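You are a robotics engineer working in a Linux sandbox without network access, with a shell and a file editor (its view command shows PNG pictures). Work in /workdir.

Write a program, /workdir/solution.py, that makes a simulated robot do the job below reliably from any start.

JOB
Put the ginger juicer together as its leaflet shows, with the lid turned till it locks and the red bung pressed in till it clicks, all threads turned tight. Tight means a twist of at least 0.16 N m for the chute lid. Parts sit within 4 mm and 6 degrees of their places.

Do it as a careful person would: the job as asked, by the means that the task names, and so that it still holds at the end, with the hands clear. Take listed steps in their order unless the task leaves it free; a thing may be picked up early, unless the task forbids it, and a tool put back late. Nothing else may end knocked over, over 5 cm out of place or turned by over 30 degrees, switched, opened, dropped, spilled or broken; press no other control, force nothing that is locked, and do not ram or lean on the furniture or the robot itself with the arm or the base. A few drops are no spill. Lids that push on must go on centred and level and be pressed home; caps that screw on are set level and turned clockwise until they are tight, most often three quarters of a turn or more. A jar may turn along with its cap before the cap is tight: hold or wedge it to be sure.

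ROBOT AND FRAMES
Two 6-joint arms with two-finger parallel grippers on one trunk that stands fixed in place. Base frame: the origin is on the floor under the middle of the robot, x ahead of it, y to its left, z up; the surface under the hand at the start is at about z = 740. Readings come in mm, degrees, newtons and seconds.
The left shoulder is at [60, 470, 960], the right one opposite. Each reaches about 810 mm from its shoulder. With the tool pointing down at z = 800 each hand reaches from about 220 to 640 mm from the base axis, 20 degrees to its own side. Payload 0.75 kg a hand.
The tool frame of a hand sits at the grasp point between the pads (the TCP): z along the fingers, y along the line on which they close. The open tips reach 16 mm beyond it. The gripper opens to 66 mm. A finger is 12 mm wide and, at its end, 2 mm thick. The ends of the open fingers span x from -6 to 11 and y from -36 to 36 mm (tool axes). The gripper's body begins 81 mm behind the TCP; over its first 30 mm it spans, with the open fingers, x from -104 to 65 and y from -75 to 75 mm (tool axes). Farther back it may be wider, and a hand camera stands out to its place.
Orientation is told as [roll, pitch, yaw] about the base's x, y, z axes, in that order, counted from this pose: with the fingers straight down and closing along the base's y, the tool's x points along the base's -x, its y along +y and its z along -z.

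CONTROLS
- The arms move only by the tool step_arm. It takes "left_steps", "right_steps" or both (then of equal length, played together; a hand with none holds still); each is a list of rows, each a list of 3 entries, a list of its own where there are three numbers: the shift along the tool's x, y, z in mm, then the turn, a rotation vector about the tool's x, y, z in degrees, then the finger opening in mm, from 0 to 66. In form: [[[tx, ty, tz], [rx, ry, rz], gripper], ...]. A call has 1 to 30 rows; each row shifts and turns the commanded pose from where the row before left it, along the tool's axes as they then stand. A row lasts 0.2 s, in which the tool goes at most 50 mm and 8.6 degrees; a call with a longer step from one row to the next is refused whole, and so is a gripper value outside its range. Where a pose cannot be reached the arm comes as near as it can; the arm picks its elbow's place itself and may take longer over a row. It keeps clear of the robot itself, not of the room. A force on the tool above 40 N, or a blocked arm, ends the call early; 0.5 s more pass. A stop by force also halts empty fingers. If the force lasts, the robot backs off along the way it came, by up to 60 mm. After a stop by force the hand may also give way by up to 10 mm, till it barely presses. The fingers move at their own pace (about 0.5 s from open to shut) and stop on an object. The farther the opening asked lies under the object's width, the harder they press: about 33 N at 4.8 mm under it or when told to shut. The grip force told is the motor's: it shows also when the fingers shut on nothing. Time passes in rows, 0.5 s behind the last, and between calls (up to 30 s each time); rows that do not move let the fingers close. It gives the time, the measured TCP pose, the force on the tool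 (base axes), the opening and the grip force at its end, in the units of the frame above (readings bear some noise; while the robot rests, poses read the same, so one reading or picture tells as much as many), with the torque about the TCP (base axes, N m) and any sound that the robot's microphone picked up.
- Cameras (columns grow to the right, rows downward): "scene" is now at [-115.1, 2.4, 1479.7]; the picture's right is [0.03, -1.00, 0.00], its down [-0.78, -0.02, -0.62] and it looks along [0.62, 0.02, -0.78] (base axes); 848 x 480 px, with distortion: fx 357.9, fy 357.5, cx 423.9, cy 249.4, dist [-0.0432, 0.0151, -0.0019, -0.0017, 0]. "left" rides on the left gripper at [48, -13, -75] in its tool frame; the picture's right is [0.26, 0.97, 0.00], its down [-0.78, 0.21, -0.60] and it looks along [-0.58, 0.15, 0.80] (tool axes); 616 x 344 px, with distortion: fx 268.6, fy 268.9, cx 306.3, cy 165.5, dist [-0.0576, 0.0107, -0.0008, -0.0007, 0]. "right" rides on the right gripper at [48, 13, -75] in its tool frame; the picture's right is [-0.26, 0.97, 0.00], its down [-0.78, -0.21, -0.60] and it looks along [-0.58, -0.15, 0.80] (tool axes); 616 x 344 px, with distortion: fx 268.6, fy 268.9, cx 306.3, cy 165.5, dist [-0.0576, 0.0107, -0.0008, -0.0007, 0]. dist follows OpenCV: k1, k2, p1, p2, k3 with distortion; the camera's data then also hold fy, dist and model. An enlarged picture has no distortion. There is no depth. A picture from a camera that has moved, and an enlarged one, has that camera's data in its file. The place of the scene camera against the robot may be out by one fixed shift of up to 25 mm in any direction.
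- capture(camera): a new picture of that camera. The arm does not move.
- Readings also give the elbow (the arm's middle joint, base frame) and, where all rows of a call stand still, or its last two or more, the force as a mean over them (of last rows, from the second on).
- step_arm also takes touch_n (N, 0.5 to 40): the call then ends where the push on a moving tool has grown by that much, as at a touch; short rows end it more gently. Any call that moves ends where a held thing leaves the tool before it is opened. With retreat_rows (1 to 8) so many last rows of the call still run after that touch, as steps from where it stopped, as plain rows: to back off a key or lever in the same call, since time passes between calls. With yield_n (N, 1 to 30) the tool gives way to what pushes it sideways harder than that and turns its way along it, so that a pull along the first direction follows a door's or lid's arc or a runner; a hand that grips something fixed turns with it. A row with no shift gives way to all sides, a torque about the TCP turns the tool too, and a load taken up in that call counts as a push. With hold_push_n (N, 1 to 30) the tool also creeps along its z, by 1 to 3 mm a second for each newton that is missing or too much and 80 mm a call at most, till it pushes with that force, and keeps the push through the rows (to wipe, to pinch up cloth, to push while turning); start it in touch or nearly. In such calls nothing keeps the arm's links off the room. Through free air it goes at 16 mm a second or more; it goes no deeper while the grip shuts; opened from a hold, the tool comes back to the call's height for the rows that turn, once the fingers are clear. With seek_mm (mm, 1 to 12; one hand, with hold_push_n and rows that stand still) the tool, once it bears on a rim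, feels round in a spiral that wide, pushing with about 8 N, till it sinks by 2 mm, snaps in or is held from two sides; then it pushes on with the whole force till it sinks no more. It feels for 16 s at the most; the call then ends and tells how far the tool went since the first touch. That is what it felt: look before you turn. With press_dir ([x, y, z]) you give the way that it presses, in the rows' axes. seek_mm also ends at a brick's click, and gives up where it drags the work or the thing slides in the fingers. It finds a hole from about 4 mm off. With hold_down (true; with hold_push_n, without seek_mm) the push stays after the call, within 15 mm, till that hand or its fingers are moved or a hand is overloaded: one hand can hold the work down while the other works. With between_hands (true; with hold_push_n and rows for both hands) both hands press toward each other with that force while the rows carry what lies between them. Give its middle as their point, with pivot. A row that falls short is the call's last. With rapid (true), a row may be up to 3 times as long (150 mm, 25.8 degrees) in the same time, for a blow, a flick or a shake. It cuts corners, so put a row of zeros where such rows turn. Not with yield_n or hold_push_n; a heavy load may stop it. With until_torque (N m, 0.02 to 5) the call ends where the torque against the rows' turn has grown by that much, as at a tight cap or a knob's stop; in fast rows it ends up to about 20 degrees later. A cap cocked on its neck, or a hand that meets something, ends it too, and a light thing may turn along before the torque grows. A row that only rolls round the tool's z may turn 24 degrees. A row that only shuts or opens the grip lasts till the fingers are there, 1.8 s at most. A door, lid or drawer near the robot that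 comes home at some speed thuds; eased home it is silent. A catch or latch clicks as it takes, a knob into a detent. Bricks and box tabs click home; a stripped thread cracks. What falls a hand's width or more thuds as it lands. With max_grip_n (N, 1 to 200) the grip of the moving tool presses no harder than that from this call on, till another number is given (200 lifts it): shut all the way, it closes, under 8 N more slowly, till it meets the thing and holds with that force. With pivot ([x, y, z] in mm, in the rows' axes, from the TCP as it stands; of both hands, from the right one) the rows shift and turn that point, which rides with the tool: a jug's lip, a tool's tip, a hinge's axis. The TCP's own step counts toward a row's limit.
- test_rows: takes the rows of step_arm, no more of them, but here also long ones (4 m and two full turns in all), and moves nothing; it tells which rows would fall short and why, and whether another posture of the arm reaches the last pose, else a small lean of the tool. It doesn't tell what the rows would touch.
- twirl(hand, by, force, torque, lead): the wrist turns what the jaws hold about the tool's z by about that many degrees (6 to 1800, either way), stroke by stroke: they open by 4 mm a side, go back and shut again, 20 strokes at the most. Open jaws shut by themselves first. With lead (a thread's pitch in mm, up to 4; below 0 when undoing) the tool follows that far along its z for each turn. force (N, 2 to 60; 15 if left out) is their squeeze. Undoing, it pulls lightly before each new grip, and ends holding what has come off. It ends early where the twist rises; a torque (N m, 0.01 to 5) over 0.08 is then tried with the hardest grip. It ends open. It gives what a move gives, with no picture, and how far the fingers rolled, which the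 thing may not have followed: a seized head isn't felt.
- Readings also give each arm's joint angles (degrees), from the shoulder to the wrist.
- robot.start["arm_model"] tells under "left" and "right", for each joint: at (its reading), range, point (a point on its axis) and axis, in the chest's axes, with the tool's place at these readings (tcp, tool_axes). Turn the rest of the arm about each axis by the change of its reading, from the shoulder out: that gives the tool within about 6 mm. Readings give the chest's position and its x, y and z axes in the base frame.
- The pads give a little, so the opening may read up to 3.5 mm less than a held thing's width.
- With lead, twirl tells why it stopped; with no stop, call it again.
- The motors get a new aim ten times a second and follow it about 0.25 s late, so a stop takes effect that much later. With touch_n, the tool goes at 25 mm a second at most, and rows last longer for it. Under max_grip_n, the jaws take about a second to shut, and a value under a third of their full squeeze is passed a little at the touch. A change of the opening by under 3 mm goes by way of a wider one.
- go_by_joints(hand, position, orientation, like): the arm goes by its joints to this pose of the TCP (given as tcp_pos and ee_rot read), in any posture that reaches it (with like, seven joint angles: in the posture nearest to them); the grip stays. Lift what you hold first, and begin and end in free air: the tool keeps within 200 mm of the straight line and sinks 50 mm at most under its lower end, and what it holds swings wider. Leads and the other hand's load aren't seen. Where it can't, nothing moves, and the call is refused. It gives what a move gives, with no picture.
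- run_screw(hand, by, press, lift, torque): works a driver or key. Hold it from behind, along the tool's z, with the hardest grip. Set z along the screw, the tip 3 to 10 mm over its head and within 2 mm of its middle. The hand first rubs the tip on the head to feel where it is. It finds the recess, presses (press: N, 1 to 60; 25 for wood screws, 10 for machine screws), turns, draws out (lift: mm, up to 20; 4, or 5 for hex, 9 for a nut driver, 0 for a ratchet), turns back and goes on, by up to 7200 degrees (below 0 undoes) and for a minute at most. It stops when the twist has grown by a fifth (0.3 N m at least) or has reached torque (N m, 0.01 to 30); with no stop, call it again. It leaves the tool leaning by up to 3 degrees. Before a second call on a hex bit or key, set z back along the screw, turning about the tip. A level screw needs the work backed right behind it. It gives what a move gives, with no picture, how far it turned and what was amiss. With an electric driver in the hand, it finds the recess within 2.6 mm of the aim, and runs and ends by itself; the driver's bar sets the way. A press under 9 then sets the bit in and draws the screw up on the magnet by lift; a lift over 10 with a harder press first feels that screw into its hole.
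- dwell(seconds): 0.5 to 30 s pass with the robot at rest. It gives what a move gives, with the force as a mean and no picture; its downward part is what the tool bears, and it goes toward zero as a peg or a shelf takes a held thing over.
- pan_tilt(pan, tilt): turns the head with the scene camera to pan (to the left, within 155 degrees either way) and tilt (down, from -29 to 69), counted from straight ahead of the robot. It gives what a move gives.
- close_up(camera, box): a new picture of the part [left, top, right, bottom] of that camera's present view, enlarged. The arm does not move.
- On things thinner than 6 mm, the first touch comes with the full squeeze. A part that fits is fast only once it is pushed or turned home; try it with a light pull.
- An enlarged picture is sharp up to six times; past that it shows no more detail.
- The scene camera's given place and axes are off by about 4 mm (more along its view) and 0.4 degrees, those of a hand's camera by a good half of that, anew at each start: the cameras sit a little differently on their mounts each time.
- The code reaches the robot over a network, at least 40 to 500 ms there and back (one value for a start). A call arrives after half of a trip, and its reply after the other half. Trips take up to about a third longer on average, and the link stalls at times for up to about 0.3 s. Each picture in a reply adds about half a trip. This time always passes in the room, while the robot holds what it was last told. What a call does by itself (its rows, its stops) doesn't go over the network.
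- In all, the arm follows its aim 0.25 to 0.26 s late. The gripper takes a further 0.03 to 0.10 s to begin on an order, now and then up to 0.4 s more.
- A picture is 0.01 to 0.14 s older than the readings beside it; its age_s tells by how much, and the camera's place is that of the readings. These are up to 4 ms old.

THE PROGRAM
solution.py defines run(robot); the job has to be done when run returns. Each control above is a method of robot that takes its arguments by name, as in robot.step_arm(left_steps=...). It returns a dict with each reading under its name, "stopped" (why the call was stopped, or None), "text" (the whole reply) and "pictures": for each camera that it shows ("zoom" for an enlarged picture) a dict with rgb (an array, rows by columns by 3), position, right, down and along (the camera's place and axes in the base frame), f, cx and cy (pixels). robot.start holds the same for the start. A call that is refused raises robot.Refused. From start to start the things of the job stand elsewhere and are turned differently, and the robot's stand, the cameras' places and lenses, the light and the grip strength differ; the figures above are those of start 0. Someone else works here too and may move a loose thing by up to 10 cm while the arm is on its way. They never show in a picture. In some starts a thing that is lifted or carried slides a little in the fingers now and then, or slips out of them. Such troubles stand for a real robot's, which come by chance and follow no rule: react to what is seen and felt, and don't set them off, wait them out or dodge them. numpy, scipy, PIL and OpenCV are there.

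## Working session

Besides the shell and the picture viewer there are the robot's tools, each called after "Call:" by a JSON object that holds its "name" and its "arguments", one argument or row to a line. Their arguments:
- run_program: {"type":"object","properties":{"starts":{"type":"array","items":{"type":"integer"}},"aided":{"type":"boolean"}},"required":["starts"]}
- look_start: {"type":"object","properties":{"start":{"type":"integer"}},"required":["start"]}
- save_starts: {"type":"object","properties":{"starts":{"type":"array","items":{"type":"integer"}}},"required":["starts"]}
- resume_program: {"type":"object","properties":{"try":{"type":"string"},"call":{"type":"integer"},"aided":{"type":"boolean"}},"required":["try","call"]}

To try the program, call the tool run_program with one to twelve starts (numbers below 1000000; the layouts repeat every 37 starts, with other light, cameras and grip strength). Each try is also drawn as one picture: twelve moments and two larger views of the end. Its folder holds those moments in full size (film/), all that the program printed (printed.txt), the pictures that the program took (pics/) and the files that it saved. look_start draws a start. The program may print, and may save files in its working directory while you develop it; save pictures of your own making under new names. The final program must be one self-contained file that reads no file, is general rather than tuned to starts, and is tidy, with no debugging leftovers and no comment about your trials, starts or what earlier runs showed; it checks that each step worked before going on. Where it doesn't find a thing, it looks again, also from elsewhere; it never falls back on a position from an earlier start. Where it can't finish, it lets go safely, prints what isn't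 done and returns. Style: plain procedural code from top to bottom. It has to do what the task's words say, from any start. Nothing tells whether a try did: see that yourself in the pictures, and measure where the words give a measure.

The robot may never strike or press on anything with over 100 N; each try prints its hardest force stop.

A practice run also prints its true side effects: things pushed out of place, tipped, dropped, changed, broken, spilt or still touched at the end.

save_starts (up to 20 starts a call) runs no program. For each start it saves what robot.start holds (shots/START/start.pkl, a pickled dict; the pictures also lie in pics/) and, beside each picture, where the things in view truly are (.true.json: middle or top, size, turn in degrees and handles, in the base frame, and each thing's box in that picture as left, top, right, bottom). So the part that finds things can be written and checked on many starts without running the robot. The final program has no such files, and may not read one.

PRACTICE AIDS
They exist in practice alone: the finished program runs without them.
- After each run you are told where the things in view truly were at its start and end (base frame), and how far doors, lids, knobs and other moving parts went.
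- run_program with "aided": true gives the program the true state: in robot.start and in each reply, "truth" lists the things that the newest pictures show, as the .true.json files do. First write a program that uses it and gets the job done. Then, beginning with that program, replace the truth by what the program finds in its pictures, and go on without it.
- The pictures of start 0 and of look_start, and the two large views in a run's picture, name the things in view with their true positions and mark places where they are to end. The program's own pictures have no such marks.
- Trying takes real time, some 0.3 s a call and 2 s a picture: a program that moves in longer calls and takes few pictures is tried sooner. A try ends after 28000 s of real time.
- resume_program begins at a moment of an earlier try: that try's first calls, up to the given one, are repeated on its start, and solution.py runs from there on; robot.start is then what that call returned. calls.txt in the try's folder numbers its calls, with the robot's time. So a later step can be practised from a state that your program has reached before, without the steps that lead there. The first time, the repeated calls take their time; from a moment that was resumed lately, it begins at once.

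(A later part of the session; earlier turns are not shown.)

View /tmp/m.png

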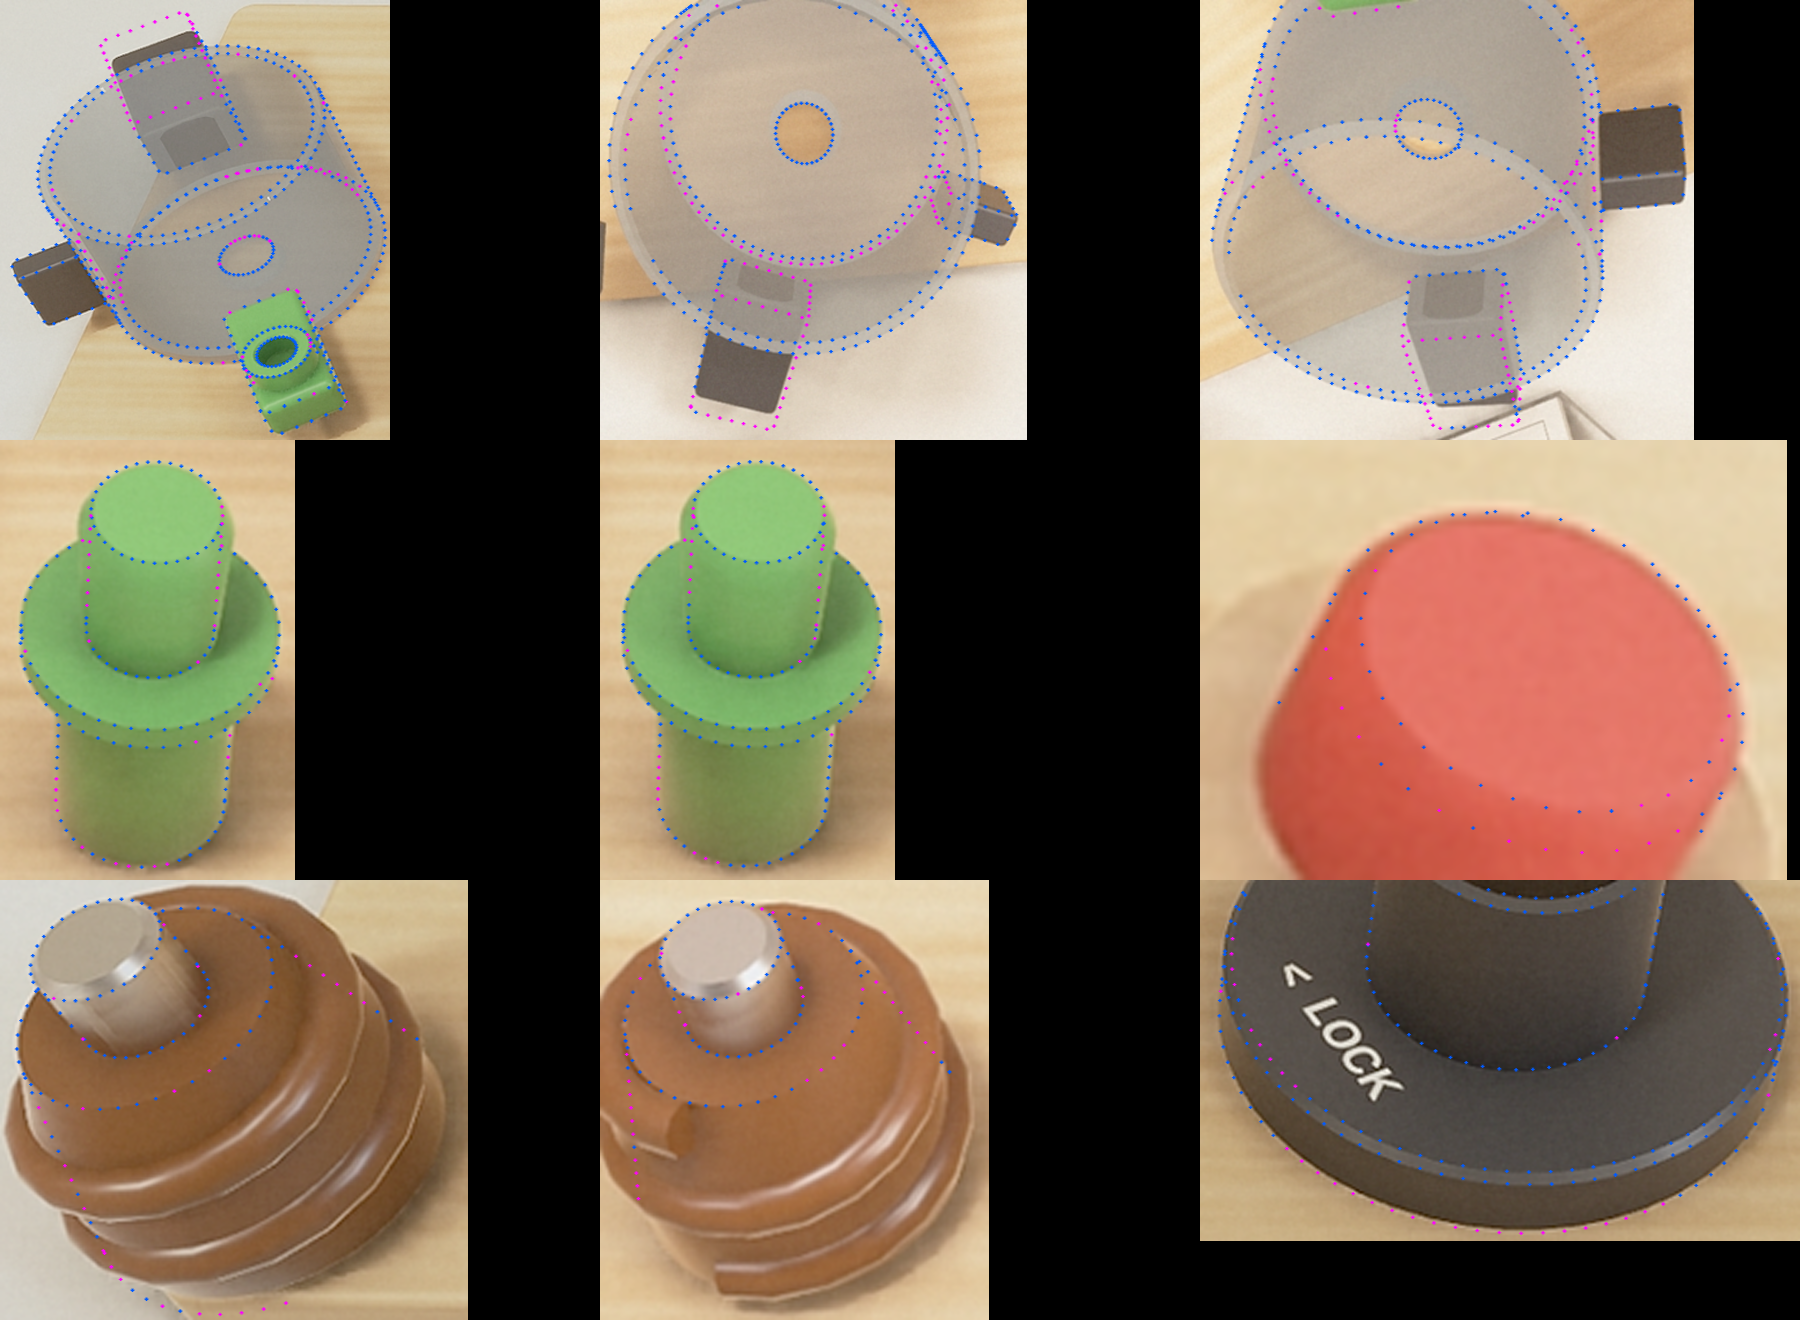

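```bash
cd /workdir; ls; ls src dev runs; wc -l src/* dev/*.py
```

```text
dev
pics
runs
shots
solution.py
src
start0
dev:
__pycache__
calib1.pkl
calib1.py
calib2.py
calib3.py
devlib.py
err_model.py
hand_data.py
hand_fit.pkl
hand_fit.py
load.py
par.json
pshapes.py
shape_fit.py
show_vs.py
tools.py

runs:
003_start0
004_start1
004_start3
005_start1
005_start3
006_start3
007_start1
008_start3
009_start0
009_start13
009_start2
009_start25
009_start31
010_start22
010_start31

src:
10_geometry.py
30_fitting.py
40_arm.py
  221 src/10_geometry.py
  167 src/30_fitting.py
   60 src/40_arm.py
   21 dev/calib1.py
   30 dev/calib2.py
   22 dev/calib3.py
   24 dev/devlib.py
   31 dev/err_model.py
   10 dev/hand_data.py
   20 dev/hand_fit.py
    3 dev/load.py
   53 dev/pshapes.py
   66 dev/shape_fit.py
   13 dev/show_vs.py
   34 dev/tools.py
  775 total
```

```bash
cd /workdir; cat src/10_geometry.py src/30_fitting.py src/40_arm.py
```

```text
import cv2
import numpy as np
from scipy.ndimage import maximum_filter
from scipy.spatial import ConvexHull
from scipy.spatial.transform import Rotation

UP = np.array([0.0, 0.0, 1.0])


# ---------------------------------------------------------------- poses

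def unit(v):
    v = np.asarray(v, float)
    return v / np.maximum(np.linalg.norm(v, axis=-1, keepdims=True), 1e-12)


def turn(vector_deg):
    return cv2.Rodrigues(np.radians(np.asarray(vector_deg, float)))[0]


def turn_of(R):
    return Rotation.from_matrix(R).as_rotvec(degrees=True)


def frame(p=(0, 0, 0), R=None):
    T = np.eye(4)
    T[:3, 3] = p
    if R is not None:
        T[:3, :3] = R
    return T


def inverse(T):
    return frame(-T[:3, :3].T @ T[:3, 3], T[:3, :3].T)


def apply(T, points):
    return np.asarray(points, float) @ T[:3, :3].T + T[:3, 3]


def twist(six, pivot):
    """The motion that shifts by six[:3] (mm) and turns by six[3:] (degrees) about the pivot."""
    R = turn(six[3:])
    return frame(pivot + six[:3] - R @ pivot, R)


def angle_between(a, b):
    return float(np.degrees(np.arccos(np.clip(unit(a) @ unit(b), -1, 1))))


def swing(a, b):
    """The shortest rotation that takes direction a to direction b."""
    axis = np.cross(a, b)
    if np.linalg.norm(axis) < 1e-9:
        axis = np.cross(a, [0.8, 0.6, 0.0])
    return turn(unit(axis) * angle_between(a, b))


def heading(degrees):
    return np.array([np.cos(np.radians(degrees)), np.sin(np.radians(degrees)), 0.0])


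def bearing(v):
    return float(np.degrees(np.arctan2(v[1], v[0])))


def wrap(degrees):
    return (degrees + 180.0) % 360.0 - 180.0


# ---------------------------------------------------------------- solids

def lathe(profile, colour, at=(0, 0), drawn=True):
    """A solid of revolution. The profile (radius, height) runs up the outside and down the inside."""
    a = np.array(profile, float)
    b = np.roll(a, -1, axis=0)
    normal = unit(np.c_[b[:, 1] - a[:, 1], a[:, 0] - b[:, 0]])
    before = np.roll(normal, 1, axis=0)
    centre = np.array([at[0], at[1], 0.0])
    edges = [np.zeros((0, 10))]
    for (r, z), n0, n1 in zip(a, before, normal):
        if drawn and r > 0 and n0 @ n1 < 0.9:
            phi = np.linspace(0, 2 * np.pi, int(24 + 1.2 * r), endpoint=False)
            out = np.c_[np.cos(phi), np.sin(phi), 0 * phi]
            n = unit(n0 + n1)
            edges.append(np.c_[centre + r * out + z * UP, np.cross(UP, out), n[0] * out + n[1] * UP, np.ones_like(phi)])
    used = a[:, 0] + b[:, 0] > 0
    return dict(a=a[used], b=b[used], normal=normal[used], centre=centre, colour=colour, drawn=drawn,
                edges=np.vstack(edges), profile=a)


def block(corners, colour, drawn=True, pitch=4.0):
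    """The convex solid around some points."""
    corners = np.array(corners, float)
    hull = ConvexHull(corners)
    edges = [np.zeros((0, 10))]
    for i, (face, others) in enumerate(zip(hull.simplices, hull.neighbors)):
        for k, j in enumerate(others):
            n0, n1 = hull.equations[i, :3], hull.equations[j, :3]
            if drawn and j > i and n0 @ n1 < 0.85:
                p, q = corners[np.delete(face, k)]
                count = int(np.clip(np.linalg.norm(q - p) / pitch, 1, 40))
                s = (np.arange(count)[:, None] + 0.5) / count
                edges.append(np.c_[p + s * (q - p), np.tile(np.r_[unit(q - p), unit(n0 + n1), 1.0], (count, 1))])
    planes = np.unique(hull.equations.round(6), axis=0)
    return dict(planes=planes, corners=corners[hull.vertices], colour=colour, drawn=drawn, edges=np.vstack(edges))


def box(x, y, z, colour, **options):
    return block([(a, b, c) for a in x for b in y for c in z], colour, **options)


def slab(half_x, half_y, radius, z, colour, **options):
    """A plate with rounded corners."""
    outline = [(sx * (half_x - radius + radius * np.cos(a)), sy * (half_y - radius + radius * np.sin(a)))
               for sx in (-1, 1) for sy in (-1, 1) for a in np.radians(np.arange(0, 91, 22.5))]
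    return block([(x, y, h) for x, y in outline for h in z], colour, **options)


def skin_of(solid, pitch=5.0):
    """Points all over a solid's surface, with their normals."""
    out = []
    if 'planes' in solid:
        hull = ConvexHull(solid['corners'])
        for face, plane in zip(hull.simplices, hull.equations):
            p, q, r = solid['corners'][face]
            n = int(np.clip(max(np.linalg.norm(q - p), np.linalg.norm(r - p), np.linalg.norm(r - q)) / pitch, 1, 30))
            out += [np.r_[p + (q - p) * i / n + (r - p) * j / n, plane[:3]] for i in range(n + 1) for j in range(n + 1 - i)]
        out = np.array(out)
        return out[np.unique(np.round(out[:, :3] / (0.7 * pitch)), axis=0, return_index=True)[1]]
    for a, b, n in zip(solid['a'], solid['b'], solid['normal']):
        count = int(np.ceil(np.linalg.norm(b - a) / pitch))
        for r, z in a + (b - a) * (np.arange(count)[:, None] + 0.5) / count:
            phi = np.linspace(0, 2 * np.pi, int(4 + 2 * np.pi * r / pitch), endpoint=False)
            radial = np.c_[np.cos(phi), np.sin(phi), 0 * phi]
            out.append(np.c_[solid['centre'] + r * radial + z * UP, n[0] * radial + n[1] * UP])
    return np.vstack(out)


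def shape(*solids, pitch=5.0):
    """A rigid thing made of solids, with its creases, its surface points and its bounding ball."""
    skins = [skin_of(s, pitch) for s in solids]
    skin = np.vstack(skins)
    middle = (skin[:, :3].min(0) + skin[:, :3].max(0)) / 2
    return dict(solids=solids, edges=np.vstack([s['edges'] for s in solids]), skin=skin, middle=middle,
                colours=np.concatenate([[s['colour']] * len(k) for s, k in zip(solids, skins)]),
                reach=np.linalg.norm(skin[:, :3] - middle, axis=1).max() + 3)


def hides(form, points, eye):
    """Which points (in the shape's frame) the shape hides from the eye."""
    hidden = np.zeros(len(points), bool)
    ray = eye - points
    s = np.clip(((form['middle'] - points) * ray).sum(1) / (ray * ray).sum(1), 0, 1)
    near = np.flatnonzero(np.linalg.norm(points + s[:, None] * ray - form['middle'], axis=1) < form['reach'])
    for solid in form['solids']:
        if solid['colour'] == 'clear' or not len(near):
            continue
        o, d = points[near], ray[near]
        if 'planes' in solid:
            height = o @ solid['planes'][:, :3].T + solid['planes'][:, 3]
            rate = d @ solid['planes'][:, :3].T + 1e-9
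            t = -height / rate
            hit = np.maximum(np.where(rate < 0, t, 0).max(1), 0) < np.minimum(np.where(rate > 0, t, 1).min(1), 1)
        else:
            o = o - solid['centre']
            z0 = solid['a'][:, 1]
            rise = solid['b'][:, 1] - z0
            rise = np.where(np.abs(rise) < 0.01, 0.01, rise)
            slope = (solid['b'][:, 0] - solid['a'][:, 0]) / rise
            r, dr = solid['a'][:, 0] + slope * (o[:, 2:] - z0), slope * d[:, 2:]
            A = (d[:, :2] ** 2).sum(1)[:, None] - dr * dr + 1e-9
            B = (o[:, :2] * d[:, :2]).sum(1)[:, None] - r * dr
            disc = B * B - A * ((o[:, :2] ** 2).sum(1)[:, None] - r * r)
            root = np.sqrt(np.maximum(disc, 0))
            hit = np.zeros(len(near), bool)
            for t in ((-B - root) / A, (-B + root) / A):
                along = (o[:, 2:] + t * d[:, 2:] - z0) / rise
                hit |= ((disc > 0) & (t > 0) & (t < 1) & (along >= 0) & (along <= 1)).any(1)
        hidden[near[hit]] = True
        near = near[~hit]
    return hidden


def outline_of(form, eye):
    """Creases and contour lines seen from the eye: rows of point, tangent, outward normal, weight."""
    rows = [form['edges']]
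    for solid in form['solids']:
        if 'planes' in solid or not solid['drawn']:
            continue
        e = eye - solid['centre']
        away, towards = max(np.hypot(e[0], e[1]), 1e-6), np.arctan2(e[1], e[0])
        for a, b, n in zip(solid['a'], solid['b'], solid['normal']):
            count = int(np.linalg.norm(b - a) / 3.0)
            c = (a[0] - n[1] / n[0] * (e[2] - a[1])) / away if n[0] > 0.1 else 9
            if count and abs(c) < 0.98:
                rz = a + (b - a) * (np.arange(count)[:, None] + 0.5) / count
                for phi in (towards + np.arccos(c), towards - np.arccos(c)):
                    out = np.array([np.cos(phi), np.sin(phi), 0.0])
                    same = np.r_[n[0] * UP - n[1] * out, n[0] * out + n[1] * UP, 1.0]
                    rows.append(np.c_[solid['centre'] + rz[:, :1] * out + rz[:, 1:] * UP, np.tile(same, (count, 1))])
    return np.vstack(rows)


def gap_to(form, points):
    """Distance of points (in the shape's frame) from the shape; negative inside."""
    gap = np.full(len(points), 1e3)
    for solid in form['solids']:
        if 'planes' in solid:
            own = (points @ solid['planes'][:, :3].T + solid['planes'][:, 3]).max(1)
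        else:
            q = points - solid['centre']
            r, z = np.hypot(q[:, 0], q[:, 1])[:, None], q[:, 2:]
            (r0, z0), (dr, dz) = solid['a'].T, (solid['b'] - solid['a']).T
            s = np.clip(((r - r0) * dr + (z - z0) * dz) / (dr * dr + dz * dz), 0, 1)
            own = np.hypot(r - r0 - s * dr, z - z0 - s * dz).min(1)
            crossed = ((z0 > z) != (z0 + dz > z)) & (r < r0 + dr * (z - z0) / np.where(dz == 0, 1, dz))
            own = np.where(crossed.sum(1) % 2, -own, own)
        gap = np.minimum(gap, own)
    return gap


# ---------------------------------------------------------------- fitting models to pictures

def view_of(picture):
    R = np.column_stack([picture['right'], picture['down'], picture['along']]).astype(float)
    u, _, vt = np.linalg.svd(R)
    return dict(T=frame(picture['position'], u @ vt), image=np.asarray(picture['rgb'], np.float32)[..., :3],
                f=np.array([picture['f'], picture.get('fy', picture['f'])]), c=np.array([picture['cx'], picture['cy']]),
                dist=np.array(picture.get('dist', np.zeros(5)), float))


def project(view, points):
    """Pixels and depths of points in the room."""
    p = (np.atleast_2d(points) - view['T'][:3, 3]) @ view['T'][:3, :3]
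    x, y = np.clip(p[:, :2] / np.maximum(p[:, 2:], 1.0), -2, 2).T
    k1, k2, p1, p2, k3 = view['dist']
    r2 = x * x + y * y
    grow = 1 + r2 * (k1 + r2 * (k2 + r2 * k3))
    bent = np.c_[x * grow + 2 * p1 * x * y + p2 * (r2 + 2 * x * x), y * grow + p1 * (r2 + 2 * y * y) + 2 * p2 * x * y]
    return bent * view['f'] + view['c'] - PIXEL_CENTRE, p[:, 2]


PIXEL_CENTRE = 0.5


def in_picture(view, pixels, depth, margin=3):
    h, w = view['image'].shape[:2]
    return (depth > 25) & (pixels > margin).all(1) & (pixels[:, 0] < w - 1 - margin) & (pixels[:, 1] < h - 1 - margin)


def unhidden(view, points, bodies):
    free = np.ones(len(points), bool)
    for body in bodies:
        back = inverse(body['T'])
        free[free] = ~hides(body['shape'], apply(back, points[free]), apply(back, view['T'][:3, 3]))
    return free


def edges_in(view, body, others=()):
    """The visible edge points of a body: places in the room, pixels, and normals in the picture."""
    T = body['T']
    rows = outline_of(body['shape'], apply(inverse(T), view['T'][:3, 3]))
    points = apply(T, rows[:, :3])
    pixels, depth = project(view, points)
    keep = in_picture(view, pixels, depth)
    lifted = apply(T, rows[keep, :3] + 0.25 * rows[keep, 6:9])
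    keep[keep] = unhidden(view, lifted, [body] + [b for b in others if b is not body])
    points, pixels = points[keep], pixels[keep]
    along = unit(project(view, points + 0.1 * rows[keep, 3:6] @ T[:3, :3].T)[0] - pixels)
    return points, pixels, np.c_[-along[:, 1], along[:, 0]]


def edge_profiles(view, pixels, normals, span):
    """How strongly the picture changes across each edge point, from -span to span pixels along its normal."""
    steps = np.arange(-span - 1, span + 2, dtype=np.float32)
    line = pixels[:, None] + steps[None, :, None] * normals[:, None]
    side = np.c_[normals[:, 1], -normals[:, 0]][:, None]
    colour = sum(cv2.remap(view['image'], (line + k * side).astype(np.float32), None, cv2.INTER_LINEAR,
                           borderMode=cv2.BORDER_REPLICATE) for k in (-2, -1, 0, 1, 2)) / 5
    level = (colour[:, 2:] + colour[:, :-2]).mean(2) / 2
    return np.linalg.norm(colour[:, 2:] - colour[:, :-2], axis=2) / np.sqrt(0.4 + level / 200)


def edge_peaks(profiles, span, count=6):
    """The best few edges on each profile: offsets in pixels and strengths from 0 to 1."""
    left, mid, right = profiles[:, :-2], profiles[:, 1:-1], profiles[:, 2:]
    power = np.maximum(mid - 4.0, 0)
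    strength = np.where((mid > left) & (mid >= right), power / (power + 14.0), 0)
    offset = np.arange(-span + 1, span) + 0.5 * (left - right) / np.minimum(left - 2 * mid + right, -1e-6)
    best = np.argsort(-strength, axis=1)[:, :count]
    strength = np.take_along_axis(strength, best, 1)
    return np.where(strength > 0, np.take_along_axis(offset, best, 1), 1e3), strength


def freedom(members, pivot, mm, degrees, axes=None):
    """Bodies and views that may be off together, by about so many mm along and degrees about three axes."""
    axes = np.eye(3) if axes is None else axes
    root = np.zeros((6, 6))
    root[:3, :3], root[3:, 3:] = axes * np.broadcast_to(mm, 3), axes * np.broadcast_to(degrees, 3)
    return dict(members=list(members), pivot=np.array(pivot, float), root=root)


def gather(views, bodies, others, freedoms, spread, widest):
    """Edge evidence for all bodies in all views, and how each edge point moves with the unknowns."""
    found = []
    for v, view in enumerate(views):
        for b, body in enumerate(bodies):
            signs = [any(m is body for m in f['members']) - any(m is view for m in f['members']) for f in freedoms]
            if freedoms and not any(signs):
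                continue
            points, pixels, normals = edges_in(view, body, list(bodies) + list(others))
            if len(points) < 4:
                continue
            pull = np.column_stack([((project(view, points + 0.1 * e)[0] - pixels) * normals).sum(1) * 10 for e in np.eye(3)])
            J = np.hstack([np.zeros((len(points), 0))] + [
                s * np.c_[pull, np.radians(np.cross(points - f['pivot'], pull))] @ f['root'] for s, f in zip(signs, freedoms)])
            span = int(np.clip(2.5 * np.linalg.norm(J @ spread, axis=1).max() + 4, 5, widest))
            offset, strength = edge_peaks(edge_profiles(view, pixels, normals, span), span)
            found.append((J, offset, strength, np.tile([v, b], (len(points), 1))))
    return [np.concatenate(column) for column in zip(*found)] if found else None


def climb(J, offset, strength, start, steps, widths, trust):
    """Slide many guesses onto the edges at once; gives them, their scores and the information of the first."""
    J32, offset, strength = J.astype(np.float32), offset.astype(np.float32), strength.astype(np.float32)
    for width in widths:
        width = np.float32(width) * np.ones((len(J), 1), np.float32) if np.isscalar(width) else width[:, None].astype(np.float32)
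        miss = offset - (steps.astype(np.float32) @ J32.T)[:, :, None]
        weight = strength * np.exp(np.maximum(-0.5 * (miss / width) ** 2, -30))
        total = weight.sum(2)
        share = trust / (total + 0.15) / width[:, 0] ** 2
        information = (J32.T * (share * total)[:, None]) @ J32 + np.eye(J.shape[1])
        force = (share * (weight * miss).sum(2)) @ J - (start + steps)
        steps = steps + np.linalg.solve(information, force[:, :, None])[:, :, 0]
    score = trust * np.log(total / 0.15 + 1).sum(1) - 0.5 * ((start + steps) ** 2).sum(1)
    return steps, score, information


def fit(views, bodies, freedoms, others=(), guesses=24, rounds=3):
    """Move the members of the freedoms till the bodies' edges lie on the pictures' edges.

    Gives, for each body, the share of its visible edge points that found an edge and their number;
    each freedom is left with its shift and with the uncertainty that remains.
    """
    size = 6 * len(freedoms)
    members = {id(m): (m, m['T'].copy()) for f in freedoms for m in f['members']}
    state, spread = np.zeros(size), np.eye(size)
    random = np.random.default_rng(0)
    for k in range(rounds):
        evidence = gather(views, bodies, others, freedoms, spread, 45)
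        if evidence is None:
            break
        J, offset, strength, _ = evidence
        thin = slice(None, None, 1 + len(J) // 450 if k < rounds - 1 else 1)
        J, offset, strength = J[thin], offset[thin], strength[thin]
        sway = np.linalg.norm(J @ spread, axis=1)
        count = guesses if k == 0 else guesses // 3 if k < rounds - 1 else 1
        steps = random.normal(size=(max(count, 1), size)) @ spread.T
        steps[0] = 0
        widths = [np.maximum(sway * s, 1.0) for s in (0.5, 0.5, 0.35, 0.25, 0.18, 0.12, 0.08)] + [1.0, 1.0, 0.8, 0.8]
        steps, score, information = climb(J, offset, strength, state, steps, widths, min(0.6, 120 / len(J)))
        state = state + steps[score.argmax()]
        remaining = np.linalg.inv(information[score.argmax()])
        spread = np.linalg.cholesky(9 * remaining / (k + 1) + np.eye(size) * 0.04 / (k + 1) ** 3)
        for m, T in members.values():
            m['T'] = T
        for i, f in reversed(list(enumerate(freedoms))):
            own = slice(6 * i, 6 * i + 6)
            f['shift'], f['doubt'] = f['root'] @ state[own], f['root'] @ remaining[own, own] @ f['root'].T
            for m in f['members']:
                m['T'] = twist(f['shift'], f['pivot']) @ m['T']
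    for f in freedoms:
        f.setdefault('shift', np.zeros(6))
        f.setdefault('doubt', f['root'] @ f['root'].T)
    return support(views, bodies, others)


def support(views, bodies, others=()):
    """For each body: the share of its visible edge points that lie on an edge of the picture, and their number."""
    evidence = gather(views, bodies, others, [], np.zeros((0, 0)), 5)
    if evidence is None:
        return [(0.0, 0)] * len(bodies)
    _, offset, strength, owner = evidence
    met = ((np.abs(offset) < 1.1) & (strength > 0.15)).any(1)
    return [(float(met[owner[:, 1] == b].sum() / max((owner[:, 1] == b).sum(), 1)), int((owner[:, 1] == b).sum()))
            for b in range(len(bodies))]


# ---------------------------------------------------------------- the arms

HANDS = ('left', 'right')
TOOL_DOWN = np.diag([-1.0, 1.0, -1.0])
SHOULDER = {'left': np.array([60.0, 470.0, 960.0]), 'right': np.array([60.0, -470.0, 960.0])}
UPPER_ARM, FOREARM, HAND_LENGTH, CRANK = 305.9, 300.0, 199.8, 11.31
JOINT_LOW = np.array([-150.0, -95.0, 24.0, -165.0, 14.0, -169.0])
JOINT_HIGH = np.array([150.0, 67.0, 165.0, 165.0, 122.0, 169.0])


def about_y(degrees):
    c, s = np.cos(np.radians(degrees)), np.sin(np.radians(degrees))
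    return np.array([[c, 0, s], [0, 1, 0], [-s, 0, c]])


def about_z(degrees):
    c, s = np.cos(np.radians(degrees)), np.sin(np.radians(degrees))
    return np.array([[c, -s, 0], [s, c, 0], [0, 0, 1]])


def links(hand, q):
    """Frames of the upper arm, the forearm, the wrist and the tool; z runs along each."""
    upper = frame(SHOULDER[hand], about_z(q[0]) @ about_y(q[1] + CRANK))
    fore = frame(upper[:3, 3] + UPPER_ARM * upper[:3, 2], about_z(q[0]) @ about_y(q[1] + q[2]) @ about_z(q[3]))
    wrist = frame(fore[:3, 3] + FOREARM * fore[:3, 2], fore[:3, :3] @ about_y(q[4]))
    return upper, fore, wrist, frame(wrist[:3, 3] + HAND_LENGTH * wrist[:3, 2], wrist[:3, :3] @ about_z(q[5]))


def tool_at(hand, q):
    return links(hand, q)[3]


def joints_for(hand, T, slack=0.0):
    """Joint angles that put the tool at T, well inside their ranges and away from a straight wrist; or None."""
    x, y, z = T[:3, 3] - HAND_LENGTH * T[:3, 2] - SHOULDER[hand]
    bend = (x * x + y * y + z * z - UPPER_ARM ** 2 - FOREARM ** 2) / (2 * UPPER_ARM * FOREARM)
    if abs(bend) >= 1:
        return None
    bend = np.arccos(bend)
    lean = np.arctan2(np.hypot(x, y), z) - np.arctan2(FOREARM * np.sin(bend), UPPER_ARM + FOREARM * np.cos(bend))
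    azimuth = np.degrees(np.arctan2(y, x))
    W = (about_z(azimuth) @ about_y(np.degrees(lean + bend))).T @ T[:3, :3]
    q = np.r_[azimuth, np.degrees(lean) - CRANK, np.degrees(bend) + CRANK,
              np.degrees([np.arctan2(W[1, 2], W[0, 2]), np.arccos(np.clip(W[2, 2], -1, 1)), np.arctan2(W[2, 1], -W[2, 0])])]
    return q if (q > JOINT_LOW - slack).all() and (q < JOINT_HIGH + slack).all() else None


def jacobian(hand, q):
    """How the tool shifts (mm) and turns (degrees) for a degree of each joint."""
    upper, fore, wrist, tool = links(hand, q)
    axes = np.array([UP, upper[:3, 1], upper[:3, 1], fore[:3, 2], wrist[:3, 1], tool[:3, 2]])
    centres = np.array([upper[:3, 3], upper[:3, 3], fore[:3, 3], wrist[:3, 3], wrist[:3, 3], tool[:3, 3]])
    return np.vstack([np.radians(np.cross(axes, tool[:3, 3] - centres)).T, axes.T])


def read_pose(reply, hand):
    R = Rotation.from_euler('xyz', reply[hand + '_ee_rot'], degrees=True).as_matrix()
    return frame(reply[hand + '_tcp_pos'], R @ TOOL_DOWN)
```

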